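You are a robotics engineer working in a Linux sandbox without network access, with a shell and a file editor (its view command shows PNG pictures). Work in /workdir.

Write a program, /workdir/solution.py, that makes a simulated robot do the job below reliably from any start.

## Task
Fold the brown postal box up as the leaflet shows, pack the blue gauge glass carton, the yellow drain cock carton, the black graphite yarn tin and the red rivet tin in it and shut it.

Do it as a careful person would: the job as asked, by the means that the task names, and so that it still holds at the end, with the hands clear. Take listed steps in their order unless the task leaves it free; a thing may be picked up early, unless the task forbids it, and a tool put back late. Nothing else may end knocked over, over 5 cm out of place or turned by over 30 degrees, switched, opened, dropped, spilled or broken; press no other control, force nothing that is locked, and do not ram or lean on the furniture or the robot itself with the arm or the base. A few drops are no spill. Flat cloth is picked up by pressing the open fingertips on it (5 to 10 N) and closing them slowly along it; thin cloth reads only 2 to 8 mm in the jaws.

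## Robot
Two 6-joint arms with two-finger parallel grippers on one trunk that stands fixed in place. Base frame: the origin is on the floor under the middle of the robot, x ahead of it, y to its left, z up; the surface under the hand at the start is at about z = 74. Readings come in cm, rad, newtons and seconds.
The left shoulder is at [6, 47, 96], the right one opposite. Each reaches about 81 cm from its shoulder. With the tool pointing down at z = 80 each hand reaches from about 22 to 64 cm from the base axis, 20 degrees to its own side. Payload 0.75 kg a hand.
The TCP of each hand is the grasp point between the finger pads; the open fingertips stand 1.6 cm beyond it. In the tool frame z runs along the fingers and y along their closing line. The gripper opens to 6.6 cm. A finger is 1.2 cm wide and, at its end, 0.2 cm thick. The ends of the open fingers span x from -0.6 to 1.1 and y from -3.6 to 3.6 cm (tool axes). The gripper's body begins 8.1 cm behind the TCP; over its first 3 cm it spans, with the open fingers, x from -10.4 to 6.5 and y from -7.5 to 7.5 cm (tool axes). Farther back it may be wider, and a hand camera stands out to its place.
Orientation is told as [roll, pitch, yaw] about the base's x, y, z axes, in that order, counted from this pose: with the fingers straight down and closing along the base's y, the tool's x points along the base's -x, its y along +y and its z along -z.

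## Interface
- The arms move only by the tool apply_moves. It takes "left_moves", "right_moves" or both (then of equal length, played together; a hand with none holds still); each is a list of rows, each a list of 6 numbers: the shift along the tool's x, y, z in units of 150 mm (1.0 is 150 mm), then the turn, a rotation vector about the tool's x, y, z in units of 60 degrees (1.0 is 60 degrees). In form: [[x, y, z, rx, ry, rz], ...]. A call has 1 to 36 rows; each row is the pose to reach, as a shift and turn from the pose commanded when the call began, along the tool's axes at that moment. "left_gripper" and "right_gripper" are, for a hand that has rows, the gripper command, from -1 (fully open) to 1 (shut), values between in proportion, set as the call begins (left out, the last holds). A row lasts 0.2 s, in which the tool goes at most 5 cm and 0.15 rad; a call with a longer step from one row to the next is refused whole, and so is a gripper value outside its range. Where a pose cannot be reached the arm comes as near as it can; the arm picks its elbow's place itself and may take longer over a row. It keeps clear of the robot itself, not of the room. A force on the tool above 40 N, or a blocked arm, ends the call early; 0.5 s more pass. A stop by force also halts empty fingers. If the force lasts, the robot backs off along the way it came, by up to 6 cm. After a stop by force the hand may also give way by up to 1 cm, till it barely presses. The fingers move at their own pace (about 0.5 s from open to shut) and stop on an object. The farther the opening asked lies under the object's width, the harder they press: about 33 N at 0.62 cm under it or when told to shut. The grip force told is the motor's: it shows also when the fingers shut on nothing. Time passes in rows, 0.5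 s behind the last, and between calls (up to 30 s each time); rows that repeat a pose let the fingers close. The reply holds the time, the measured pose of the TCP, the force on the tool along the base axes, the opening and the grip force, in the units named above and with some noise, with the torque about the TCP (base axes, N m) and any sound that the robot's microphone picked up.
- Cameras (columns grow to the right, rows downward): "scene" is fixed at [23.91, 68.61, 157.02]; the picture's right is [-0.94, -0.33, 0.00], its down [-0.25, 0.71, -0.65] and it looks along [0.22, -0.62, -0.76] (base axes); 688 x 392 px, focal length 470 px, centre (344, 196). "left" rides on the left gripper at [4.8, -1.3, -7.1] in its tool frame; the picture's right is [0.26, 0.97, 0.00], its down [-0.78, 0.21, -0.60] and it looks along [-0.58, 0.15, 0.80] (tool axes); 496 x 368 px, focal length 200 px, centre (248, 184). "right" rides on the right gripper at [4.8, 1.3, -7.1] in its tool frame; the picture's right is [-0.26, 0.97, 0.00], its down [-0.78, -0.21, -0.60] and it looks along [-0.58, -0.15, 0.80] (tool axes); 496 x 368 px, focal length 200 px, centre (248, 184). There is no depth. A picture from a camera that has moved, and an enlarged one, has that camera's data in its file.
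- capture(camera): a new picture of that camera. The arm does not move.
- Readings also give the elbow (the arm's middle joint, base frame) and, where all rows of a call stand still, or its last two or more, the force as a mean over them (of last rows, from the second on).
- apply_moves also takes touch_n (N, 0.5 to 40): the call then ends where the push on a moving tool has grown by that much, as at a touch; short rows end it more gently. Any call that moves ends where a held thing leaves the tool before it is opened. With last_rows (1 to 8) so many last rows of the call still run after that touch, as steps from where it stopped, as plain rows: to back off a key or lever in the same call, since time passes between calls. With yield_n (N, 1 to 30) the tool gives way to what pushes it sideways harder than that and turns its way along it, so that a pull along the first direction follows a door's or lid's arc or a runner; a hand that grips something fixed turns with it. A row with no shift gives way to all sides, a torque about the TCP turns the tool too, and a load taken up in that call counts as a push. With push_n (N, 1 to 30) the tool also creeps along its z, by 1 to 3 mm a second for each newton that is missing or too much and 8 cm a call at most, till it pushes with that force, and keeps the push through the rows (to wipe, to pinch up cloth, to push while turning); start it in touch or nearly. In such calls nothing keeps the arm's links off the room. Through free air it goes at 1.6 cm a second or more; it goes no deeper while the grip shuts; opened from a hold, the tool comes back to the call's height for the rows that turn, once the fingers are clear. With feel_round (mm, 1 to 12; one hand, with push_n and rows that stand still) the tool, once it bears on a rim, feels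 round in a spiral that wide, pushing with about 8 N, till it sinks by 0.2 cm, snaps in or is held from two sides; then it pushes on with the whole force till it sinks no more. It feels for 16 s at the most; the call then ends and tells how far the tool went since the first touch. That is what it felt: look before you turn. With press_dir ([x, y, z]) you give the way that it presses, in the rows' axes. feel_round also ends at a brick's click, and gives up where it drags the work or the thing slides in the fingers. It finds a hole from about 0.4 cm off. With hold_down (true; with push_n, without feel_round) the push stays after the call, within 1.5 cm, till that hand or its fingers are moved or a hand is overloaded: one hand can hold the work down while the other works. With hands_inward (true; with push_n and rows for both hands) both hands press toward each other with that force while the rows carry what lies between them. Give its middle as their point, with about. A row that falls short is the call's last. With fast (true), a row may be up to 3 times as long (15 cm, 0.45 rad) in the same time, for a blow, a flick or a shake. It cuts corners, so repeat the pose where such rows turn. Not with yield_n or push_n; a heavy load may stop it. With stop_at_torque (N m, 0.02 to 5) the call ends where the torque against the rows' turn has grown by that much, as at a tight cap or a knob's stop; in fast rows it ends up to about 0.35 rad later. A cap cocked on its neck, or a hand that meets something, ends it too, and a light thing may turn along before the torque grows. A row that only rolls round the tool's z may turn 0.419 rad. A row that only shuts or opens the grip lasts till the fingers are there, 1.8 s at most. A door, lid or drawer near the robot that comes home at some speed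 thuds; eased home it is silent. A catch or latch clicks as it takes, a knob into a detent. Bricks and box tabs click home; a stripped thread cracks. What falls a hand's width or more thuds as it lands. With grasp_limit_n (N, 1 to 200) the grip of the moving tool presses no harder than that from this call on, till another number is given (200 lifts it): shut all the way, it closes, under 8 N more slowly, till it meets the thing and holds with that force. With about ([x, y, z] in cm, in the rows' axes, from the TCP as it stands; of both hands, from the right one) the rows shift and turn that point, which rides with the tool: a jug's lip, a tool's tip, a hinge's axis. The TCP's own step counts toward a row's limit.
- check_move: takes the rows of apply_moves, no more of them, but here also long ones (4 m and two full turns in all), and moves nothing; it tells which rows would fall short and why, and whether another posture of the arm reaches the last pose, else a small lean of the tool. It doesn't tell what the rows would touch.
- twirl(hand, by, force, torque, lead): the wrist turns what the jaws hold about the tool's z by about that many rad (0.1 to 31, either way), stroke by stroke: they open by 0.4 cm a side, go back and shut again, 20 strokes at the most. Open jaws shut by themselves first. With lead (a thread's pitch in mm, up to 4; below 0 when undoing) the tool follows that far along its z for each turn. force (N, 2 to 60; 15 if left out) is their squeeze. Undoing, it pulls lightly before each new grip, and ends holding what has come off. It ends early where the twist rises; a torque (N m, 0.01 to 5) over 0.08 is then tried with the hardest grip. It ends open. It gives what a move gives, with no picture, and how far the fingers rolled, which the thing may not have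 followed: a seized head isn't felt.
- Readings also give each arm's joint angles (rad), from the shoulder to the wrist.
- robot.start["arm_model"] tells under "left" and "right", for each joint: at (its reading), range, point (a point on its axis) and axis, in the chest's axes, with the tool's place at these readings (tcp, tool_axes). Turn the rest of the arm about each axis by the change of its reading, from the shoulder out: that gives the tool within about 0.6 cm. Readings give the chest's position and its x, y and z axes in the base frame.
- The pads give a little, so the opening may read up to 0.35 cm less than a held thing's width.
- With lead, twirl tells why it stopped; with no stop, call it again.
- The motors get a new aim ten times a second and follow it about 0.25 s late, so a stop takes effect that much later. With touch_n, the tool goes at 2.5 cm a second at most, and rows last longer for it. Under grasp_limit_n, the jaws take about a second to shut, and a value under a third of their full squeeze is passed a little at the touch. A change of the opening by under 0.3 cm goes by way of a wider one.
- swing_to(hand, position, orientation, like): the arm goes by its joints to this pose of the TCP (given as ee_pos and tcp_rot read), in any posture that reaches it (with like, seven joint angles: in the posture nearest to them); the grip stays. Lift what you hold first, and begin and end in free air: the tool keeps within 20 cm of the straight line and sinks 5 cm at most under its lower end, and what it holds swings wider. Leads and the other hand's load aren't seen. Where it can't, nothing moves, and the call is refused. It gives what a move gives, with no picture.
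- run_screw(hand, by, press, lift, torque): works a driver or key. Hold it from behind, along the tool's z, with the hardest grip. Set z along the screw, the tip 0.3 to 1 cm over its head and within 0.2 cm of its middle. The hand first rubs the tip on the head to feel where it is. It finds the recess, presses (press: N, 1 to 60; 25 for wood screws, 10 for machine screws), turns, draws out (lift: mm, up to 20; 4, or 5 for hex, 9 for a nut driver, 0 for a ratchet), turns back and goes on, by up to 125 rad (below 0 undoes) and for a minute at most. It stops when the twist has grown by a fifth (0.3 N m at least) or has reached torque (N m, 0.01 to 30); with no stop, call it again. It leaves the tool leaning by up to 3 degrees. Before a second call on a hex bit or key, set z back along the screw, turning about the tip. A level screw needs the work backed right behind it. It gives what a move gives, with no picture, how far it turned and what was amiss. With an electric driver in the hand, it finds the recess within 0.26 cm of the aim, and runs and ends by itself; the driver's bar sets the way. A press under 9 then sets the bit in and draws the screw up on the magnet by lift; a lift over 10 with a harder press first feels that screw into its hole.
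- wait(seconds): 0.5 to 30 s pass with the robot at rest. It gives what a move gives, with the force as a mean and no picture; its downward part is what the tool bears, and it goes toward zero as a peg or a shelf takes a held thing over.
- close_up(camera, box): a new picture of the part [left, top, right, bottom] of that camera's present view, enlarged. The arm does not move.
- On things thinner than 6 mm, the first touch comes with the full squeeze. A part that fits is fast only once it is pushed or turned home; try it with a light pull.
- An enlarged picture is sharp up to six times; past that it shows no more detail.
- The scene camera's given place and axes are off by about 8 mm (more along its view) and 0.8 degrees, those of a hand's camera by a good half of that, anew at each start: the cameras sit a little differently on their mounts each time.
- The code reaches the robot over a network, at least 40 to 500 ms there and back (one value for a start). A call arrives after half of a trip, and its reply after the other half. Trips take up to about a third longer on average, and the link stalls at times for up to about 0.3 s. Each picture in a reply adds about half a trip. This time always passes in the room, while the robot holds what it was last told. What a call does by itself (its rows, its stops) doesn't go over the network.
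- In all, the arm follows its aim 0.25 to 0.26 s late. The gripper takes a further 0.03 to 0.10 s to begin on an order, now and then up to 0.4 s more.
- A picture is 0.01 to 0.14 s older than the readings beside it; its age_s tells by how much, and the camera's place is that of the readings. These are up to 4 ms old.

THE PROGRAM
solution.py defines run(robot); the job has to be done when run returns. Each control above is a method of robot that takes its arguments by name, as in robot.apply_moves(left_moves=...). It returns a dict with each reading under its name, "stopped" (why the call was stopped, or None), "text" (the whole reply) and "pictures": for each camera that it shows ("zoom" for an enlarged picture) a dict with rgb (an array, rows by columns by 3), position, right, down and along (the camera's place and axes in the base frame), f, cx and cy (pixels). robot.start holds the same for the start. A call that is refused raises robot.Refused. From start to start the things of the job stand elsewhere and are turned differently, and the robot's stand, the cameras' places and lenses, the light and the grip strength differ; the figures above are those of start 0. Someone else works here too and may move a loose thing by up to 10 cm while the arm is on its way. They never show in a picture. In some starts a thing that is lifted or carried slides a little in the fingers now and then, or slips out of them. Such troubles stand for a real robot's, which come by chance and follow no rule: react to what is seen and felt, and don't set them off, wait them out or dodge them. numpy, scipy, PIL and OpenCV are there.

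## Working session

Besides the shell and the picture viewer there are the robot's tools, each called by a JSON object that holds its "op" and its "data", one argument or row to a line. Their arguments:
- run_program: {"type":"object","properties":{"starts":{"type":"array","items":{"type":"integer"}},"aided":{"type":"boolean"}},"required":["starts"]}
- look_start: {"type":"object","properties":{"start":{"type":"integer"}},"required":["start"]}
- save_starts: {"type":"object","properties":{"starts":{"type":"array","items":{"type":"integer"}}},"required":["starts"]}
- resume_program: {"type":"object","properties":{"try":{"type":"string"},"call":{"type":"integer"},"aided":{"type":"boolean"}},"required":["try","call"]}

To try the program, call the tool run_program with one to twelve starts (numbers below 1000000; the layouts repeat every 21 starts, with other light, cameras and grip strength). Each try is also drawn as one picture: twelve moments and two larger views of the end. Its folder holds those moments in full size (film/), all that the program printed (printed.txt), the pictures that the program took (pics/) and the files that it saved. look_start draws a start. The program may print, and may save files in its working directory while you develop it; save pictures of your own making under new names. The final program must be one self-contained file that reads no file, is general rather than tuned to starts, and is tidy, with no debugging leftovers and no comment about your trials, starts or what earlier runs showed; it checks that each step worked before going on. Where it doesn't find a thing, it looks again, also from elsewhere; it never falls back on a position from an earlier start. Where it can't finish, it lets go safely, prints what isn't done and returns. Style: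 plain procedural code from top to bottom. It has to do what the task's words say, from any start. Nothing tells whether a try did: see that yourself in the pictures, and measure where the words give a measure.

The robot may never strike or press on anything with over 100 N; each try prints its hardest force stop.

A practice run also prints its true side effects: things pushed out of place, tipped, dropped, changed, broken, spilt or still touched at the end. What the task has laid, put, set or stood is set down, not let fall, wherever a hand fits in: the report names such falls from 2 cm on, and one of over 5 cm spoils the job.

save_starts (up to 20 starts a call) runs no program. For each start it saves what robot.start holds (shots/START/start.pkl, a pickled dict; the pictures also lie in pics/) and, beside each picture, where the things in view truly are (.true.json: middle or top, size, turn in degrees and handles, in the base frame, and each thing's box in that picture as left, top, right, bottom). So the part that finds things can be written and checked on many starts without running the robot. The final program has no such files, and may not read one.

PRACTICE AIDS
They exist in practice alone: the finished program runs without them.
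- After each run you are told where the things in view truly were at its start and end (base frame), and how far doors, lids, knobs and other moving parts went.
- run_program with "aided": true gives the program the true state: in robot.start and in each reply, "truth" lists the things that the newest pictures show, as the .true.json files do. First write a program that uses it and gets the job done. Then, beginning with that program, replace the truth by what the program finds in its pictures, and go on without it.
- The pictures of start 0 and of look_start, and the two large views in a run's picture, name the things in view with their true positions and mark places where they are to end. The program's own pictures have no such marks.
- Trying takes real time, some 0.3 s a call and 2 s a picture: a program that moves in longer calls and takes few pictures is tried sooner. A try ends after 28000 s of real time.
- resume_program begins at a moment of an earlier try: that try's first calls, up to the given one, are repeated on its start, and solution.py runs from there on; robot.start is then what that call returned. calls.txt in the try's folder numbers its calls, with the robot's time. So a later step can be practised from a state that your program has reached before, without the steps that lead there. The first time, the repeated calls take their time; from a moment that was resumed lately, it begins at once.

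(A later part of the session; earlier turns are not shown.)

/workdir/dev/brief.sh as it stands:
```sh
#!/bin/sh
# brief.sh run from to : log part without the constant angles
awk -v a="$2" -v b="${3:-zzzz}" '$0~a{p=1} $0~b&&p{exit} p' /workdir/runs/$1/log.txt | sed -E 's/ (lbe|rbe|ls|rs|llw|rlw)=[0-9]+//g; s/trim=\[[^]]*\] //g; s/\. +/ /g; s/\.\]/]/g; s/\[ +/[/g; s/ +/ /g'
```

{"op": "run_program", "data": {
  "starts": [46,47,49,23,11,31],
  "aided": true
}}

```text
start 46: the program ran to its end; ended at 1094 s after 635 calls; force stops 4, the hardest at 46 N; side effects: none; picture: runs/121_start46/film.png
truly, at the start (base frame, cm): brown postal box middle [35.3, 18.3, 74.1], turned -125.0 degrees; blue gauge glass carton middle [42.8, -12.4, 76.0], turned -88.0 degrees; brown postal box inside top [35.5, 18.2, 74.3], turned -125.0 degrees; yellow drain cock carton middle [31.1, -12.4, 76.0], turned -88.0 degrees; black graphite yarn tin middle [43.1, -21.6, 75.9], turned -88.0 degrees; red rivet tin middle [31.4, -21.6, 75.9], turned -88.0 degrees; brown postal box right side middle [28.2, 8.0, 74.1], turned to 0.0 degrees (shut 90.0, open 0.0); order board middle [36.7, -16.4, 74.5], turned -88.0 degrees; brown postal box front wall middle [27.0, 24.0, 74.1], turned to -0.0 degrees (shut 90.0, open 0.0); brown postal box back wall middle [43.6, 12.6, 74.1], turned to -0.0 degrees (shut 90.0, open 0.0); brown postal box right back ear middle [36.4, 2.3, 74.1], turned to 0.0 degrees (shut 90.0, open 0.0); brown postal box right front ear middle [19.8, 13.8, 74.1], turned to -0.0 degrees (shut 90.0, open 0.0); brown postal box wall top middle [24.8, 25.6, 74.1], turned to -0.0 degrees (shut 90.0, open 0.0); brown postal box inner wall middle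 [22.6, 27.1, 74.1], turned to -0.0 degrees (shut 90.0, open 0.0); brown postal box left side middle [42.5, 28.7, 74.1], turned to 0.0 degrees (shut 90.0, open 0.0); brown postal box left back ear middle [50.7, 23.0, 74.1], turned to 0.0 degrees (shut 90.0, open 0.0)
truly, at the end (base frame, cm): brown postal box middle [40.0, 11.1, 74.1], turned -3.0 degrees; blue gauge glass carton middle [46.0, 11.4, 75.3], turned -93.0 degrees; brown postal box inside top [40.0, 11.2, 74.3], turned -3.0 degrees; yellow drain cock carton middle [34.3, 12.4, 75.3], turned -94.0 degrees; black graphite yarn tin middle [40.3, 8.8, 75.2], turned -36.0 degrees; red rivet tin middle [40.6, 14.6, 75.2], turned -47.0 degrees; brown postal box lid flap middle [40.9, 26.2, 92.4], turned to 61.5 degrees (shut 90.0, open 0.0); brown postal box left lid wing middle [30.9, 23.7, 85.2], turned to 86.4 degrees (shut 90.0, open 0.0); order board middle [36.7, -16.4, 74.5], turned -88.0 degrees; brown postal box lid middle [40.8, 24.7, 84.3], turned to 21.0 degrees (shut 90.0, open 0.0); brown postal box left back ear middle [32.9, 18.8, 76.6], turned to 91.0 degrees (shut 90.0, open 0.0); brown postal box left side middle [29.8, 11.7, 76.6], turned to 89.0 degrees (shut 90.0, open 0.0); brown postal box right lid wing middle [50.9, 22.6, 85.2], turned to 73.7 degrees (shut 90.0, open 0.0); brown postal box back wall middle [40.5, 20.4, 75.9], turned to 46.6 degrees (shut 90.0, open 0.0); brown postal box wall top middle [39.5, 3.7, 79.0], turned to 84.9 degrees (shut 90.0, open 0.0); brown postal box front wall middle [39.5, 3.4, 76.6], turned to 89.4 degrees (shut 90.0, open 0.0)
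truly, parts that move: brown postal box right side turns from 90 (shut) to 0 (open) degrees: 0 at the start, -0.1 to 141.5 on the way, 88.8 at the end; brown postal box front wall turns from 90 (shut) to 0 (open) degrees: -0 at the start, -1.6 to 91.4 on the way, 89.4 at the end; brown postal box back wall turns from 90 (shut) to 0 (open) degrees: -0 at the start, -1.7 to 91.1 on the way, 46.6 at the end; brown postal box right back ear turns from 90 (shut) to 0 (open) degrees: 0 at the start, -9.1 to 155.9 on the way, 90.6 at the end; brown postal box right front ear turns from 90 (shut) to 0 (open) degrees: -0 at the start, -9.1 to 156.8 on the way, 89.6 at the end; brown postal box wall top turns from 90 (shut) to 0 (open) degrees: -0 at the start, -1.6 to 97.1 on the way, 84.9 at the end; brown postal box inner wall turns from 90 (shut) to 0 (open) degrees: -0 at the start, -1.3 to 110.4 on the way, 94.2 at the end; brown postal box left side turns from 90 (shut) to 0 (open) degrees: 0 at the start, 0 to 141.5 on the way, 89 at the end
Trying again to fold the right lid wing: the left hand was stopped: stopped in row 1 (left hand): the held thing left the tool; the commanded pose is now the measured one
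Trying again to shut the lid: the right hand was stopped: stopped in row 8 (left hand): the force on the tool passed its limit at 46 N (the readings are from after the stop); the commanded pose is now the measured one
Trying again to shut the lid: the right hand was stopped: stopped in row 3 (left hand): the force on the tool passed its limit at 45 N (the readings are from after the stop); the commanded pose is now the measured one
Trying again to shut the lid: the right hand was stopped: stopped in row 3 (left hand): the force on the tool passed its limit at 45 N (the readings are from after the stop); the commanded pose is now the measured one
Trying again to shut the lid: the right hand was stopped: stopped in row 3 (left hand): the force on the tool passed its limit at 43 N (the readings are from after the stop); the commanded pose is now the measured one
Stopped: could not shut the lid. Not done: shut the box.

start 47: the program ran to its end; ended at 982 s after 487 calls; force stops 0; side effects: none; picture: runs/121_start47/film.png
truly, at the start (base frame, cm): brown postal box middle [37.1, 19.2, 74.1], turned -81.0 degrees; blue gauge glass carton middle [42.9, -5.6, 76.0], turned -94.0 degrees; brown postal box inside top [37.2, 19.2, 74.3], turned -81.0 degrees; yellow drain cock carton middle [31.2, -4.4, 76.0], turned -94.0 degrees; black graphite yarn tin middle [42.2, -14.8, 75.9], turned -94.0 degrees; red rivet tin middle [30.6, -13.5, 75.9], turned -94.0 degrees; brown postal box front wall middle [27.1, 17.6, 74.1], turned to -0.0 degrees (shut 90.0, open 0.0); brown postal box right side middle [39.0, 6.7, 74.1], turned to 0.0 degrees (shut 90.0, open 0.0); brown postal box right front ear middle [28.8, 5.2, 74.1], turned to -0.0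 degrees (shut 90.0, open 0.0); order board middle [36.4, -8.9, 74.5], turned -94.0 degrees; brown postal box wall top middle [24.4, 17.2, 74.1], turned to -0.0 degrees (shut 90.0, open 0.0); brown postal box inner wall middle [21.7, 16.8, 74.1], turned to -0.0 degrees (shut 90.0, open 0.0); brown postal box back wall middle [47.0, 20.7, 74.1], turned to -0.0 degrees (shut 90.0, open 0.0); brown postal box right back ear middle [48.9, 8.3, 74.1], turned to 0.0 degrees (shut 90.0, open 0.0); brown postal box left side middle [35.2, 31.6, 74.1], turned to 0.0 degrees (shut 90.0, open 0.0); brown postal box left front ear middle [25.0, 30.0, 74.1], turned to -0.0 degrees (shut 90.0, open 0.0)
truly, at the end (base frame, cm): brown postal box middle [38.4, 15.4, 74.1], turned -3.0 degrees; brown postal box inside top [38.4, 15.6, 74.3], turned -3.0 degrees; order board middle [36.4, -8.9, 74.5], turned -94.0 degrees; brown postal box left lid wing middle [28.7, 16.2, 76.9], turned to 87.8 degrees (shut 90.0, open 0.0); brown postal box left side middle [28.3, 15.9, 76.6], turned to 89.4 degrees (shut 90.0, open 0.0); brown postal box back wall middle [38.8, 23.1, 76.6], turned to 88.7 degrees (shut 90.0, open 0.0); brown postal box lid middle [38.5, 16.0, 78.8], turned to 92.6 degrees (shut 90.0, open 0.0); brown postal box left front ear middle [30.9, 8.4, 76.6], turned to 89.6 degrees (shut 90.0, open 0.0); brown postal box wall top middle [38.1, 8.1, 79.0], turned to 90.6 degrees (shut 90.0, open 0.0); brown postal box lid flap middle [38.1, 8.9, 76.6], turned to 87.3 degrees (shut 90.0, open 0.0); red club t-shirt middle [49.9, -58.9, 74.2], its own corners (two of the hem, then the upper outer ends) [[26.4, -80.1, 74.2], [21.9, -43.9, 74.3], [59.2, -30.1, 74.3], [65.8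, -84.6, 74.3]], the middle of its top edge [72.1, -56.1, 74.2], 100% lying open; brown postal box inner wall middle [38.1, 8.5, 76.6], turned to 88.6 degrees (shut 90.0, open 0.0); brown postal box front wall middle [38.1, 7.8, 76.6], turned to 89.4 degrees (shut 90.0, open 0.0); brown postal box right lid wing middle [48.2, 15.3, 76.9], turned to 87.7 degrees (shut 90.0, open 0.0); brown postal box right side middle [48.6, 15.0, 76.6], turned to 89.3 degrees (shut 90.0, open 0.0)
truly, parts that move: brown postal box front wall turns from 90 (shut) to 0 (open) degrees: -0 at the start, -0 to 91.3 on the way, 89.4 at the end; brown postal box right side turns from 90 (shut) to 0 (open) degrees: 0 at the start, -0.1 to 141 on the way, 89.3 at the end; brown postal box right front ear turns from 90 (shut) to 0 (open) degrees: -0 at the start, -8.3 to 157.3 on the way, 89.6 at the end; brown postal box wall top turns from 90 (shut) to 0 (open) degrees: -0 at the start, -0 to 97.8 on the way, 90.6 at the end; brown postal box inner wall turns from 90 (shut) to 0 (open) degrees: -0 at the start, -0 to 110.7 on the way, 88.6 at the end; brown postal box back wall turns from 90 (shut) to 0 (open) degrees: -0 at the start, -1.8 to 90.6 on the way, 88.7 at the end; brown postal box right back ear turns from 90 (shut) to 0 (open) degrees: 0 at the start, -8.3 to 154.8 on the way, 89.6 at the end; brown postal box left side turns from 90 (shut) to 0 (open) degrees: 0 at the start, 0 to 141.6 on the way, 89.4 at the end
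The box is folded, packed and shut.

start 49: the program ran to its end; ended at 877 s after 511 calls; force stops 0; side effects: none; picture: runs/121_start49/film.png
truly, at the start (base frame, cm): brown postal box middle [39.8, 24.3, 74.1], turned -72.0 degrees; blue gauge glass carton middle [43.5, -5.2, 76.0], turned -84.0 degrees; brown postal box inside top [40.0, 24.3, 74.3], turned -72.0 degrees; yellow drain cock carton middle [31.8, -6.1, 76.0], turned -84.0 degrees; black graphite yarn tin middle [44.5, -14.4, 75.9], turned -84.0 degrees; red rivet tin middle [32.8, -15.3, 75.9], turned -84.0 degrees; order board middle [37.7, -9.7, 74.5], turned -84.0 degrees; brown postal box back wall middle [49.4, 27.4, 74.1], turned to -0.0 degrees (shut 90.0, open 0.0); brown postal box left side middle [35.9, 36.2, 74.1], turned to 0.0 degrees (shut 90.0, open 0.0); brown postal box left back ear middle [45.4, 39.3, 74.1], turned to 0.0 degrees (shut 90.0, open 0.0); brown postal box front wall middle [30.3, 21.1, 74.1], turned to -0.0 degrees (shut 90.0, open 0.0); brown postal box lid middle [58.5, 30.4, 74.1], turned to 0.0 degrees (shut 90.0, open 0.0); brown postal box right side middle [43.8, 12.3, 74.1], turned to 0.0 degrees (shut 90.0, open 0.0); brown postal box left front ear middle [26.2, 33.0, 74.1], turned to -0.0 degrees (shut 90.0, open 0.0); brown postal box right front ear middle [34.0, 9.1, 74.1], turned to -0.0 degrees (shut 90.0, open 0.0); brown postal box right back ear middle [53.3, 15.5, 74.1], turned to 0.0 degrees (shut 90.0, open 0.0)
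truly, at the end (base frame, cm): brown postal box middle [38.3, 15.2, 74.1], turned -5.0 degrees; order board middle [37.7, -9.7, 74.5], turned -84.0 degrees; brown postal box left back ear middle [31.5, 23.2, 76.6], turned to 89.4 degrees (shut 90.0, open 0.0); brown postal box left lid wing middle [28.6, 16.5, 77.1], turned to 87.7 degrees (shut 90.0, open 0.0); brown postal box left side middle [28.2, 16.1, 76.6], turned to 89.2 degrees (shut 90.0, open 0.0); brown postal box lid middle [38.4, 15.9, 78.9], turned to 92.9 degrees (shut 90.0, open 0.0); brown postal box back wall middle [39.0, 23.0, 76.6], turned to 87.4 degrees (shut 90.0, open 0.0); brown postal box wall top middle [37.7, 7.9, 79.0], turned to 90.5 degrees (shut 90.0, open 0.0); brown postal box lid flap middle [37.8, 8.7, 76.9], turned to 86.7 degrees (shut 90.0, open 0.0); red club t-shirt middle [49.9, -58.9, 74.2], its own corners (two of the hem, then the upper outer ends) [[26.3, -80.2, 74.2], [21.9, -44.0, 74.3], [59.2, -30.1, 74.3], [65.8, -84.6, 74.3]], the middle of its top edge [72.1, -56.2, 74.2], 100% lying open; brown postal box inner wall middle [37.8, 8.3, 76.6], turned to 88.7 degrees (shut 90.0, open 0.0); brown postal box front wall middle [37.7, 7.6, 76.6], turned to 89.4 degrees (shut 90.0, open 0.0); brown postal box right lid wing middle [48.1, 14.8, 77.1], turned to 87.7 degrees (shut 90.0, open 0.0); brown postal box right side middle [48.5, 14.4, 76.6], turned to 89.2 degrees (shut 90.0, open 0.0)
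truly, parts that move: brown postal box back wall turns from 90 (shut) to 0 (open) degrees: -0 at the start, -1.7 to 90.6 on the way, 87.4 at the end; brown postal box left side turns from 90 (shut) to 0 (open) degrees: 0 at the start, 0 to 140.9 on the way, 89.2 at the end; brown postal box left back ear turns from 90 (shut) to 0 (open) degrees: 0 at the start, -8.1 to 157.7 on the way, 89.4 at the end; brown postal box front wall turns from 90 (shut) to 0 (open) degrees: -0 at the start, -0 to 91.3 on the way, 89.4 at the end; brown postal box lid turns from 90 (shut) to 0 (open) degrees: 0 at the start, -8.2 to 92.9 on the way, 92.9 at the end; brown postal box right side turns from 90 (shut) to 0 (open) degrees: 0 at the start, -0.1 to 140.2 on the way, 89.2 at the end; brown postal box left front ear turns from 90 (shut) to 0 (open) degrees: -0 at the start, -8.1 to 155.5 on the way, 89.6 at the end; brown postal box right front ear turns from 90 (shut) to 0 (open) degrees: -0 at the start, -7 to 158.1 on the way, 89.6 at the end
The box is folded, packed and shut.

start 23: the program ran to its end; ended at 915 s after 452 calls; force stops 0; side effects: none; picture: runs/121_start23/film.png
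truly, at the start (base frame, cm): brown postal box middle [43.5, 25.7, 74.1], turned -75.0 degrees; blue gauge glass carton middle [44.3, -0.8, 76.0], turned -92.0 degrees; brown postal box inside top [43.7, 25.7, 74.3], turned -75.0 degrees; yellow drain cock carton middle [32.6, 0.0, 76.0], turned -92.0 degrees; black graphite yarn tin middle [44.0, -10.0, 75.9], turned -92.0 degrees; red rivet tin middle [32.3, -9.2, 75.9], turned -92.0 degrees; brown postal box left side middle [40.2, 37.8, 74.1], turned to 0.0 degrees (shut 90.0, open 0.0); order board middle [38.0, -4.4, 74.5], turned -92.0 degrees; brown postal box left back ear middle [49.9, 40.5, 74.1], turned to 0.0 degrees (shut 90.0, open 0.0); brown postal box back wall middle [53.3, 28.4, 74.1], turned to -0.0 degrees (shut 90.0, open 0.0); brown postal box front wall middle [33.8, 23.0, 74.1], turned to -0.0 degrees (shut 90.0, open 0.0); brown postal box left front ear middle [30.3, 35.1, 74.1], turned to -0.0 degrees (shut 90.0, open 0.0); brown postal box wall top middle [31.2, 22.3, 74.1], turned to -0.0 degrees (shut 90.0, open 0.0); brown postal box inner wall middle [28.6, 21.6, 74.1], turned to -0.0 degrees (shut 90.0, open 0.0); brown postal box right front ear middle [37.0, 10.9, 74.1], turned to -0.0 degrees (shut 90.0, open 0.0); brown postal box right side middle [46.9, 13.6, 74.1], turned to 0.0 degrees (shut 90.0, open 0.0)
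truly, at the end (base frame, cm): brown postal box middle [39.2, 15.4, 74.1], turned -2.0 degrees; brown postal box inside top [39.2, 15.6, 74.3], turned -2.0 degrees; brown postal box left back ear middle [31.9, 23.0, 76.6], turned to 89.4 degrees (shut 90.0, open 0.0); brown postal box left lid wing middle [29.4, 16.1, 77.1], turned to 87.7 degrees (shut 90.0, open 0.0); brown postal box left side middle [29.0, 15.7, 76.6], turned to 89.2 degrees (shut 90.0, open 0.0); brown postal box back wall middle [39.4, 23.2, 76.6], turned to 87.4 degrees (shut 90.0, open 0.0); brown postal box lid middle [39.2, 16.1, 78.9], turned to 92.9 degrees (shut 90.0, open 0.0); brown postal box wall top middle [39.0, 8.1, 78.9], turned to 90.7 degrees (shut 90.0, open 0.0); brown postal box right back ear middle [46.9, 22.6, 76.6], turned to 89.4 degrees (shut 90.0, open 0.0); brown postal box lid flap middle [39.0, 8.9, 76.9], turned to 86.7 degrees (shut 90.0, open 0.0); brown postal box inner wall middle [39.0, 8.5, 76.6], turned to 88.5 degrees (shut 90.0, open 0.0); brown postal box front wall middle [39.0, 7.8, 76.6], turned to 89.4 degrees (shut 90.0, open 0.0); order board middle [38.0, -4.4, 74.5], turned -92.0 degrees; brown postal box right lid wing middle [49.0, 15.6, 77.1], turned to 87.7 degrees (shut 90.0, open 0.0); brown postal box right side middle [49.4, 15.2, 76.6], turned to 89.2 degrees (shut 90.0, open 0.0)
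truly, parts that move: brown postal box left side turns from 90 (shut) to 0 (open) degrees: 0 at the start, 0 to 141.5 on the way, 89.2 at the end; brown postal box left back ear turns from 90 (shut) to 0 (open) degrees: 0 at the start, -9.3 to 157 on the way, 89.4 at the end; brown postal box back wall turns from 90 (shut) to 0 (open) degrees: -0 at the start, -1.8 to 90.6 on the way, 87.4 at the end; brown postal box front wall turns from 90 (shut) to 0 (open) degrees: -0 at the start, -0 to 91.4 on the way, 89.4 at the end; brown postal box left front ear turns from 90 (shut) to 0 (open) degrees: -0 at the start, -9.3 to 158.4 on the way, 89.6 at the end; brown postal box wall top turns from 90 (shut) to 0 (open) degrees: -0 at the start, -0 to 98.1 on the way, 90.7 at the end; brown postal box inner wall turns from 90 (shut) to 0 (open) degrees: -0 at the start, -0 to 110.9 on the way, 88.5 at the end; brown postal box right front ear turns from 90 (shut) to 0 (open) degrees: -0 at the start, -8.2 to 159 on the way, 89.6 at the end
The box is folded, packed and shut.

start 11: the program ran to its end; ended at 950 s after 496 calls; force stops 0; side effects: none; picture: runs/121_start11/film.png
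truly, at the start (base frame, cm): brown postal box middle [34.5, 17.5, 74.1], turned -56.0 degrees; blue gauge glass carton middle [42.0, -7.9, 76.0], turned -88.0 degrees; brown postal box inside top [34.7, 17.5, 74.3], turned -56.0 degrees; yellow drain cock carton middle [30.3, -8.0, 76.0], turned -88.0 degrees; black graphite yarn tin middle [42.4, -17.1, 75.9], turned -88.0 degrees; red rivet tin middle [30.7, -17.2, 75.9], turned -88.0 degrees; brown postal box front wall middle [26.2, 11.8, 74.1], turned to -0.0 degrees (shut 90.0, open 0.0); brown postal box right side middle [41.5, 7.0, 74.1], turned to 0.0 degrees (shut 90.0, open 0.0); brown postal box wall top middle [23.9, 10.3, 74.1], turned to -0.0 degrees (shut 90.0, open 0.0); brown postal box right front ear middle [33.1, 1.3, 74.1], turned to -0.0 degrees (shut 90.0, open 0.0); brown postal box inner wall middle [21.7, 8.8, 74.1], turned to -0.0 degrees (shut 90.0, open 0.0); brown postal box back wall middle [42.9, 23.1, 74.1], turned to -0.0 degrees (shut 90.0, open 0.0); brown postal box right back ear middle [49.8, 12.7, 74.1], turned to 0.0 degrees (shut 90.0, open 0.0); brown postal box left side middle [27.5, 27.9, 74.1], turned to 0.0 degrees (shut 90.0, open 0.0); brown postal box left front ear middle [19.0, 22.1, 74.1], turned to -0.0 degrees (shut 90.0, open 0.0); order board middle [36.0, -11.9, 74.5], turned -88.0 degrees
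truly, at the end (base frame, cm): brown postal box middle [39.0, 15.4, 74.2], turned 0.0 degrees; blue gauge glass carton middle [42.0, -7.9, 76.0], turned -88.0 degrees; brown postal box inside top [39.0, 15.5, 74.3], turned 0.0 degrees; yellow drain cock carton middle [30.3, -8.0, 76.0], turned -88.0 degrees; black graphite yarn tin middle [42.4, -17.1, 75.9], turned -88.0 degrees; red rivet tin middle [30.7, -17.2, 75.9], turned -88.0 degrees; order board middle [36.0, -11.9, 74.5], turned -88.0 degrees; brown postal box left back ear middle [31.5, 23.3, 76.6], turned to 76.9 degrees (shut 90.0, open 0.0); brown postal box left lid wing middle [27.6, 35.4, 74.2], turned to 0.6 degrees (shut 90.0, open 0.0); brown postal box left side middle [28.8, 15.4, 76.6], turned to 88.8 degrees (shut 90.0, open 0.0); brown postal box back wall middle [39.1, 25.4, 74.2], turned to -0.2 degrees (shut 90.0, open 0.0); brown postal box lid middle [39.1, 35.0, 74.1], turned to 0.1 degrees (shut 90.0, open 0.0); brown postal box left front ear middle [31.7, 8.1, 76.6], turned to 89.6 degrees (shut 90.0, open 0.0); brown postal box wall top middle [39.0, 8.0, 79.0], turned to 76.1 degrees (shut 90.0, open 0.0); brown postal box right back ear middle [46.6, 22.6, 76.6], turned to 90.2 degrees (shut 90.0, open 0.0); brown postal box lid flap middle [39.2, 44.1, 74.2], turned to 0.3 degrees (shut 90.0, open 0.0)
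truly, parts that move: brown postal box front wall turns from 90 (shut) to 0 (open) degrees: -0 at the start, -3.4 to 91.3 on the way, 89.6 at the end; brown postal box right side turns from 90 (shut) to 0 (open) degrees: 0 at the start, -1.5 to 140.8 on the way, 88.6 at the end; brown postal box wall top turns from 90 (shut) to 0 (open) degrees: -0 at the start, -0 to 78.1 on the way, 76.1 at the end; brown postal box right front ear turns from 90 (shut) to 0 (open) degrees: -0 at the start, -8 to 159 on the way, 89.6 at the end; brown postal box inner wall turns from 90 (shut) to 0 (open) degrees: -0 at the start, -0 to 110.9 on the way, 102.8 at the end; brown postal box back wall turns from 90 (shut) to 0 (open) degrees: -0 at the start, -2.4 to 13.1 on the way, -0.2 at the end; brown postal box right back ear turns from 90 (shut) to 0 (open) degrees: 0 at the start, -7.9 to 156.4 on the way, 90.2 at the end; brown postal box left side turns from 90 (shut) to 0 (open) degrees: 0 at the start, -0.1 to 142.4 on the way, 88.8 at the end
Trying again to fold the front wall: the tabs do not click home
Trying again to fold the front wall: the tabs do not click home
Trying again to fold the front wall: the tabs do not click home
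Trying again to fold the front wall: the tabs do not click home
Stopped: could not fold the front wall. Not done: fold the box, pack the four things, shut the box.

start 31: the program ran to its end; ended at 836 s after 478 calls; force stops 0; side effects: none; picture: runs/121_start31/film.png
truly, at the start (base frame, cm): brown postal box middle [42.6, 28.1, 74.1], turned -63.0 degrees; blue gauge glass carton middle [43.2, -1.3, 76.0], turned -82.0 degrees; brown postal box inside top [42.8, 28.2, 74.3], turned -63.0 degrees; yellow drain cock carton middle [31.6, -2.5, 76.0], turned -82.0 degrees; black graphite yarn tin middle [44.5, -10.4, 75.9], turned -82.0 degrees; red rivet tin middle [32.8, -11.6, 75.9], turned -82.0 degrees; brown postal box back wall middle [51.6, 32.7, 74.1], turned to -0.0 degrees (shut 90.0, open 0.0); brown postal box left back ear middle [45.9, 43.9, 74.1], turned to 0.0 degrees (shut 90.0, open 0.0); brown postal box left side middle [36.9, 39.3, 74.1], turned to 0.0 degrees (shut 90.0, open 0.0); brown postal box lid middle [60.1, 37.0, 74.1], turned to 0.0 degrees (shut 90.0, open 0.0); brown postal box front wall middle [33.7, 23.6, 74.1], turned to -0.0 degrees (shut 90.0, open 0.0); brown postal box left lid wing middle [55.2, 47.5, 74.1], turned to 0.0 degrees (shut 90.0, open 0.0); brown postal box left front ear middle [27.8, 34.7, 74.1], turned to -0.0 degrees (shut 90.0, open 0.0); brown postal box right back ear middle [57.3, 21.5, 74.1], turned to 0.0 degrees (shut 90.0, open 0.0); brown postal box right side middle [48.3, 16.9, 74.1], turned to 0.0 degrees (shut 90.0, open 0.0); brown postal box wall top middle [31.2, 22.3, 74.1], turned to -0.0 degrees (shut 90.0, open 0.0)
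truly, at the end (base frame, cm): brown postal box middle [38.6, 15.4, 74.1], turned -3.0 degrees; brown postal box inside top [38.6, 15.5, 74.3], turned -3.0 degrees; brown postal box left back ear middle [31.5, 23.0, 76.5], turned to 90.7 degrees (shut 90.0, open 0.0); order board middle [37.7, -6.0, 74.5], turned -82.0 degrees; brown postal box left lid wing middle [28.8, 16.2, 76.9], turned to 87.8 degrees (shut 90.0, open 0.0); brown postal box left side middle [28.4, 15.9, 76.6], turned to 90.0 degrees (shut 90.0, open 0.0); brown postal box back wall middle [39.0, 23.1, 76.6], turned to 89.3 degrees (shut 90.0, open 0.0); brown postal box lid middle [38.6, 15.9, 78.7], turned to 92.4 degrees (shut 90.0, open 0.0); brown postal box left front ear middle [31.0, 8.4, 76.6], turned to 89.6 degrees (shut 90.0, open 0.0); brown postal box wall top middle [38.2, 8.0, 79.0], turned to 90.1 degrees (shut 90.0, open 0.0); red club t-shirt middle [54.9, -53.9, 74.2], its own corners (two of the hem, then the upper outer ends) [[31.3, -75.2, 74.2], [26.9, -39.0, 74.3], [64.2, -25.1, 74.3], [70.8, -79.6, 74.3]], the middle of its top edge [77.1, -51.2, 74.2], 100% lying open; brown postal box lid flap middle [38.2, 8.8, 76.5], turned to 87.6 degrees (shut 90.0, open 0.0); brown postal box inner wall middle [38.2, 8.4, 76.6], turned to 89.0 degrees (shut 90.0, open 0.0); brown postal box front wall middle [38.2, 7.7, 76.6], turned to 89.4 degrees (shut 90.0, open 0.0); brown postal box right lid wing middle [48.3, 15.2, 76.9], turned to 87.8 degrees (shut 90.0, open 0.0); brown postal box right side middle [48.7, 14.8, 76.6], turned to 89.4 degrees (shut 90.0, open 0.0)
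truly, parts that move: brown postal box back wall turns from 90 (shut) to 0 (open) degrees: -0 at the start, -2 to 90.5 on the way, 89.3 at the end; brown postal box left back ear turns from 90 (shut) to 0 (open) degrees: 0 at the start, -9.9 to 158 on the way, 90.7 at the end; brown postal box left side turns from 90 (shut) to 0 (open) degrees: 0 at the start, -0.1 to 141.9 on the way, 90 at the end; brown postal box lid turns from 90 (shut) to 0 (open) degrees: 0 at the start, -7.7 to 92.4 on the way, 92.4 at the end; brown postal box front wall turns from 90 (shut) to 0 (open) degrees: -0 at the start, -0 to 91.3 on the way, 89.4 at the end; brown postal box left lid wing turns from 90 (shut) to 0 (open) degrees: 0 at the start, -0.1 to 148.3 on the way, 87.8 at the end; brown postal box left front ear turns from 90 (shut) to 0 (open) degrees: -0 at the start, -9.9 to 156.8 on the way, 89.6 at the end; brown postal box right back ear turns from 90 (shut) to 0 (open) degrees: 0 at the start, -9.2 to 154.4 on the way, 89.5 at the end
The box is folded, packed and shut.
```

```bash
cd /workdir; sh dev/brief.sh 121_start11 "--- fold the front wall" | grep -v '!! short' | sed 's/| l [^|]*|/|/' | cut -c1-170 | head -70
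```

```text
--- fold the front wall t=407.1
[carried] #209 t=417.0 box=[41.7, 24.2, 74.1] 91 lfe=84 fw=17 | l off=[0.1 0.1 0.1] F=[-8 4 8] w=0.19
[up] #213 t=425.9 box=[42.0, 24.4, 74.1] 92 lfe=84 rfe=85 fw=38 wt=6 iw=5 | r off=[0.9 -0.4 -0.2] F=[7 10 -6] w=0.0
[dragged] #215 t=430.9 box=[42.4, 16.3, 74.1] 94 lfe=84 rfe=85 fw=70 wt=9 iw=8 | r off=[1.2 -0.6 0.6] F=[11 13 2] w=5.73
[held] #217 t=434.9 box=[38.6, 15.6, 74.1] 93 lfe=89 rfe=86 fw=80 wt=8 iw=7 | r off=[0.6 -0.1 0.5] F=[8 13 -1] w=5.77
 seen#42 38.1 15.6 93.2 0 err=-0.5,0.0,0.3 
[bent] #220 t=438.7 box=[38.6, 15.6, 74.1] 93 lfe=108 rfe=98 fw=91 wt=32 iw=13 | r off=[0.2 -0.3 -0.1] F=[-4 -9 5] w=5.7
[over] #221 t=440.9 box=[38.6, 15.6, 74.1] 93 lfe=98 rfe=107 fw=91 wt=63 iw=17 | r off=[0.4 0.3 0.7] F=[1 -2 8] w=5.72
[down 4.0] #222 t=442.2 box=[38.6, 15.6, 74.1] 93 lfe=90 rfe=106 fw=90 wt=70 iw=25 | r off=[0.4 0.4 0.9] F=[1 0 9] w=4.91
[down 3.3] #223 t=443.5 box=[38.6, 15.6, 74.1] 93 lfe=90 rfe=104 fw=90 wt=71 iw=33 | r off=[0.4 0.6 1.1] F=[2 2 10] w=4.4
[down 2.4] #224 t=444.9 box=[38.6, 15.6, 74.1] 93 lfe=90 rfe=93 fw=89 wt=72 iw=51 | r off=[0.1 0.5 0.5] F=[4 6 5] w=4.68
[down 1.2] #225 t=446.8 box=[38.7, 15.6, 74.1] 93 lfe=90 rfe=91 fw=89 wt=75 iw=67 | r off=[-0.2 0.6 0.5] F=[-5 -14 6] w=3.98
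[squeezed] #226 t=448.5 box=[38.8, 15.9, 74.1] 94 lfe=90 rfe=90 fw=89 wt=78 iw=90 | r off=[0.2 0.3 0.4] F=[-1 -5 5] w=1.59
[astride -7.0 12] #227 t=451.1 box=[38.1, 16.5, 75.0] 95 tilt=7 lfe=90 rfe=90 fw=89 wt=77 iw=92 | r off=[-0.4 0.7 0.7] F=[3 9 12] w=1.62
[astride -7.1 25] #228 t=453.7 box=[38.2, 16.3, 76.3] 95 tilt=16 lfe=92 rfe=92 fw=91 wt=73 iw=97 | r off=[-0.3 0.6 0.8] F=[-4 -9 13] w=1.83
[astride -7.3 25] #229 t=455.5 box=[38.4, 16.2, 76.4] 96 tilt=16 lfe=90 rfe=90 fw=90 wt=70 iw=110 | r off=[-0.1 0.5 0.6] F=[-3 -10 10] w=1.07
[astride -7.2 12] #230 t=458.1 box=[38.2, 16.1, 75.3] 94 tilt=8 lfe=90 rfe=90 fw=90 wt=69 iw=111 | r off=[-0.4 0.3 0.1] F=[-7 -17 4] w=0.85
[seated 0.95] #231 t=460.3 box=[38.3, 16.3, 75.3] 94 tilt=9 lfe=90 rfe=90 fw=90 wt=70 iw=110 | r off=[-0.3 0.5 -0.1] F=[1 4 13] w=0.84
[seated 0.95] #232 t=462.4 box=[38.3, 16.3, 75.3] 94 tilt=9 lfe=90 rfe=90 fw=90 wt=70 iw=110 | r off=[-0.3 0.6 -0.1] F=[1 6 16] w=0.84
[seated 0.95] #233 t=464.7 box=[38.4, 16.4, 75.3] 94 tilt=9 lfe=90 rfe=90 fw=90 wt=71 iw=109 | r off=[-0.3 0.6 -0.1] F=[1 5 16] w=0.84
[seated 0.95] #234 t=466.9 box=[38.4, 16.4, 75.3] 94 tilt=9 lfe=90 rfe=90 fw=90 wt=71 iw=109 | r off=[-0.3 0.6 -0.1] F=[1 4 16] w=0.84
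[seated 0.95] #235 t=469.1 box=[38.4, 16.4, 75.3] 94 tilt=9 lfe=90 rfe=90 fw=90 wt=72 iw=109 | r off=[-0.3 0.6 -0.1] F=[1 4 16] w=0.84
[new hold] #238 t=476.1 box=[38.2, 15.1, 74.2] 91 lfe=90 rfe=90 fw=90 wt=70 iw=110 | r off=[-0.5 -0.3 -1.2] F=[2 10 -4] w=0.92
[seated 0.81] #239 t=478.3 box=[38.1, 15.1, 74.1] 91 lfe=90 rfe=90 fw=90 wt=70 iw=108 | r off=[-0.5 -0.2 -1.4] F=[2 10 7] w=1.1
[seated 0.63] #240 t=480.5 box=[38.2, 15.1, 74.1] 91 lfe=90 rfe=90 fw=90 wt=72 iw=107 | r off=[-0.5 -0.2 -1.6] F=[-1 5 15] w=1.15
[seated 0.52] #241 t=482.7 box=[38.2, 15.1, 74.1] 91 lfe=90 rfe=90 fw=90 wt=72 iw=106 | r off=[-0.4 -0.2 -1.7] F=[-2 3 15] w=1.16
[seated 0.18] #242 t=484.9 box=[38.2, 15.1, 74.1] 91 lfe=90 rfe=90 fw=90 wt=72 iw=106 | r off=[-0.4 -0.2 -2 ] F=[0 8 15] w=1.24
[seated 0.18] #243 t=487.0 box=[38.2, 15.1, 74.1] 91 lfe=90 rfe=90 fw=90 wt=72 iw=106 | r off=[-0.4 -0.2 -2 ] F=[1 10 17] w=1.24
 text ["right hand out of reach, approached as far as the arm can: row 1 (row 1: the arm can't take that pose from this posture; short by 0.0 cm and 0.052 rad"]
[new hold] #247 t=494.2 box=[38.3, 15.3, 74.1] 92 lfe=90 rfe=90 fw=90 wt=73 iw=107 | r off=[0.1 -0.2 -0.1] F=[-8 -18 3] w=0.95
[seated 2.00] #248 t=496.4 box=[38.3, 15.3, 74.1] 92 lfe=90 rfe=90 fw=90 wt=73 iw=107 | r off=[0.1 -0.1 -0.2] F=[1 4 15] w=1.0
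[seated 1.86] #249 t=498.6 box=[38.3, 15.3, 74.1] 92 lfe=90 rfe=90 fw=90 wt=73 iw=107 | r off=[0.2 -0.1 -0.3] F=[-1 0 16] w=1.03
[seated 1.84] #250 t=500.8 box=[38.3, 15.3, 74.1] 92 lfe=90 rfe=90 fw=90 wt=73 iw=107 | r off=[0.2 -0.1 -0.3] F=[-2 -3 16] w=1.01
[seated 1.48] #251 t=502.9 box=[38.3, 15.4, 74.1] 92 lfe=90 rfe=90 fw=90 wt=73 iw=106 | r off=[0.3 -0 -0.7] F=[-0 1 14] w=1.06
[seated 0.29] #252 t=505.6 box=[38.3, 15.4, 74.1] 92 lfe=90 rfe=90 fw=90 wt=74 iw=105 | r off=[0.2 -0.1 -1.9] F=[2 6 11] w=1.23
[new hold] #256 t=512.4 box=[38.3, 15.3, 74.2] 92 tilt=1 lfe=90 rfe=90 fw=90 wt=74 iw=106 | r off=[0 -0.1 0 ] F=[-6 -14 -1] w=0.95
[seated 2.08] #257 t=514.6 box=[38.3, 15.4, 74.1] 92 lfe=90 rfe=90 fw=90 wt=74 iw=106 | r off=[0.1 -0.1 -0.1] F=[1 5 10] w=1.01
[seated 1.93] #258 t=516.8 box=[38.3, 15.4, 74.1] 92 lfe=90 rfe=90 fw=90 wt=74 iw=105 | r off=[0.2 -0 -0.3] F=[-1 0 15] w=1.06
[seated 1.88] #259 t=519.0 box=[38.3, 15.4, 74.1] 93 lfe=90 rfe=90 fw=90 wt=74 iw=105 | r off=[0.2 -0 -0.3] F=[-1 -0 16] w=1.07
[seated 1.46] #260 t=521.1 box=[38.3, 15.4, 74.1] 93 lfe=90 rfe=90 fw=90 wt=74 iw=105 | r off=[0.3 -0 -0.7] F=[-2 -2 14] w=1.14
[seated 0.43] #261 t=523.8 box=[38.3, 15.4, 74.1] 93 lfe=90 rfe=90 fw=90 wt=74 iw=105 | r off=[0.2 -0 -1.8] F=[2 7 11] w=1.27
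[new hold] #265 t=530.7 box=[38.4, 15.4, 74.1] 93 lfe=90 rfe=90 fw=90 wt=75 iw=106 | r off=[0.1 -0 -0.1] F=[-7 -18 3] w=0.96
FAILED the tabs do not click home
 seen#44 37.8 15.4 92.7 311/1 err=-0.6,-0.1,0.0 fw=90/90/90/89
--- fold the front wall t=547.9
[carried] #282 t=557.2 box=[41.6, 18.9, 74.2] 91 rfe=90 fw=90 wt=75 iw=104 | l off=[0 -0 0.1] F=[-13 5 4] w=0.21
 seen#46 41.0 18.9 90.8 310/0 err=-0.6,-0.0,0.0 fw=90/90/89/91
[carried] #292 t=573.1 box=[38.7, 15.5, 74.2] 90 lfe=90 fw=90 wt=75 iw=104 | l off=[0.1 0.2 0 ] F=[-4 4 4] w=0.18
[upright] #297 t=584.4 box=[38.7, 15.4, 74.1] 91 lfe=90 rfe=90 fw=90 wt=75 iw=104 | r off=[0.3 -0.4 0.1] F=[-8 -16 8] w=4.81
[down 30] #298 t=586.2 box=[38.8, 15.6, 74.1] 92 lfe=90 rfe=90 fw=90 wt=74 iw=104 | r off=[0.6 -0.4 -0.1] F=[-8 -16 2] w=4.61
[down 17] #299 t=588.0 box=[38.8, 15.7, 74.1] 92 lfe=90 rfe=90 fw=90 wt=74 iw=105 | r off=[0.7 -0.4 -0 ] F=[-8 -22 3] w=4.03
[down 4] #300 t=589.4 box=[38.8, 15.7, 74.1] 92 lfe=90 rfe=90 fw=90 wt=74 iw=105 | r off=[0.8 -0.5 0.1] F=[-8 -20 5] w=3.67
[squeezed] #301 t=591.1 box=[39.0, 15.8, 74.3] 92 tilt=1 lfe=90 rfe=90 fw=90 wt=75 iw=106 | r off=[0.9 0.1 1.3] F=[-1 -8 7] w=0.99
[seated 1.99] #302 t=593.3 box=[39.0, 15.8, 74.1] 92 lfe=90 rfe=90 fw=90 wt=75 iw=106 | r off=[1 0.1 1.1] F=[4 6 14] w=1.04
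[seated 1.97] #303 t=595.5 box=[39.0, 15.8, 74.1] 92 lfe=90 rfe=90 fw=90 wt=75 iw=105 | r off=[1 0.1 1.1] F=[1 1 16] w=1.08
[seated 1.95] #304 t=597.7 box=[39.0, 15.8, 74.1] 92 lfe=90 rfe=90 fw=90 wt=75 iw=105 | r off=[1 0.1 1.1] F=[1 -0 16] w=1.08
[seated 1.39] #305 t=599.9 box=[39.0, 15.8, 74.1] 92 lfe=90 rfe=90 fw=90 wt=75 iw=104 | r off=[0.9 0.1 0.5] F=[3 5 14] w=1.15
[seated 0.23] #306 t=602.1 box=[39.0, 15.7, 74.1] 92 lfe=90 rfe=90 fw=90 wt=75 iw=104 | r off=[0.5 0.1 -0.7] F=[5 11 11] w=1.24
[new hold] #310 t=609.4 box=[38.9, 15.5, 74.5] 91 tilt=2 lfe=90 rfe=90 fw=90 wt=74 iw=107 | r off=[-0.3 0.2 -0.1] F=[1 3 -2] w=0.93
[seated 1.82] #311 t=611.6 box=[38.9, 15.6, 74.1] 91 lfe=90 rfe=90 fw=90 wt=73 iw=107 | r off=[-0.3 0.2 -0.4] F=[3 10 8] w=1.04
[seated 1.64] #312 t=613.8 box=[38.9, 15.6, 74.1] 91 lfe=90 rfe=90 fw=90 wt=74 iw=106 | r off=[-0.2 0.2 -0.5] F=[-1 1 15] w=1.07
[seated 1.63] #313 t=616.0 box=[38.9, 15.6, 74.1] 91 lfe=90 rfe=90 fw=90 wt=74 iw=106 | r off=[-0.2 0.2 -0.6] F=[-2 -1 16] w=1.07
[seated 1.32] #314 t=618.3 box=[38.9, 15.6, 74.1] 91 lfe=90 rfe=90 fw=90 wt=74 iw=105 | r off=[-0.2 0.2 -0.9] F=[-0 3 14] w=1.1
[seated 0.27] #315 t=620.6 box=[38.9, 15.6, 74.1] 91 lfe=90 rfe=90 fw=90 wt=74 iw=105 | r off=[-0.2 0.2 -1.9] F=[1 7 11] w=1.23
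 text ["right hand out of reach, approached as far as the arm can: row 1 (row 1: the arm can't take that pose from this posture; short by 0.0 cm and 0.07 rad)"]
[new hold] #319 t=627.5 box=[38.9, 15.5, 74.2] 91 lfe=90 rfe=90 fw=90 wt=74 iw=106 | r off=[-0.2 0.2 -0 ] F=[-7 -17 3] w=0.95
[seated 2.04] #320 t=629.7 box=[38.9, 15.5, 74.1] 91 lfe=90 rfe=90 fw=90 wt=74 iw=106 | r off=[-0.2 0.2 -0.1] F=[-1 2 13] w=0.96
[seated 1.63] #321 t=632.0 box=[38.9, 15.5, 74.1] 91 lfe=90 rfe=90 fw=90 wt=74 iw=106 | r off=[-0.1 0.2 -0.6] F=[1 5 15] w=0.98
[seated 1.24] #322 t=634.1 box=[38.9, 15.5, 74.1] 91 lfe=90 rfe=90 fw=90 wt=74 iw=106 | r off=[-0.1 0.2 -0.9] F=[2 8 14] w=1.01
[seated 0.76] #323 t=636.3 box=[38.9, 15.5, 74.1] 91 lfe=90 rfe=90 fw=90 wt=75 iw=105 | r off=[-0.1 0.2 -1.4] F=[0 4 13] w=1.07
```

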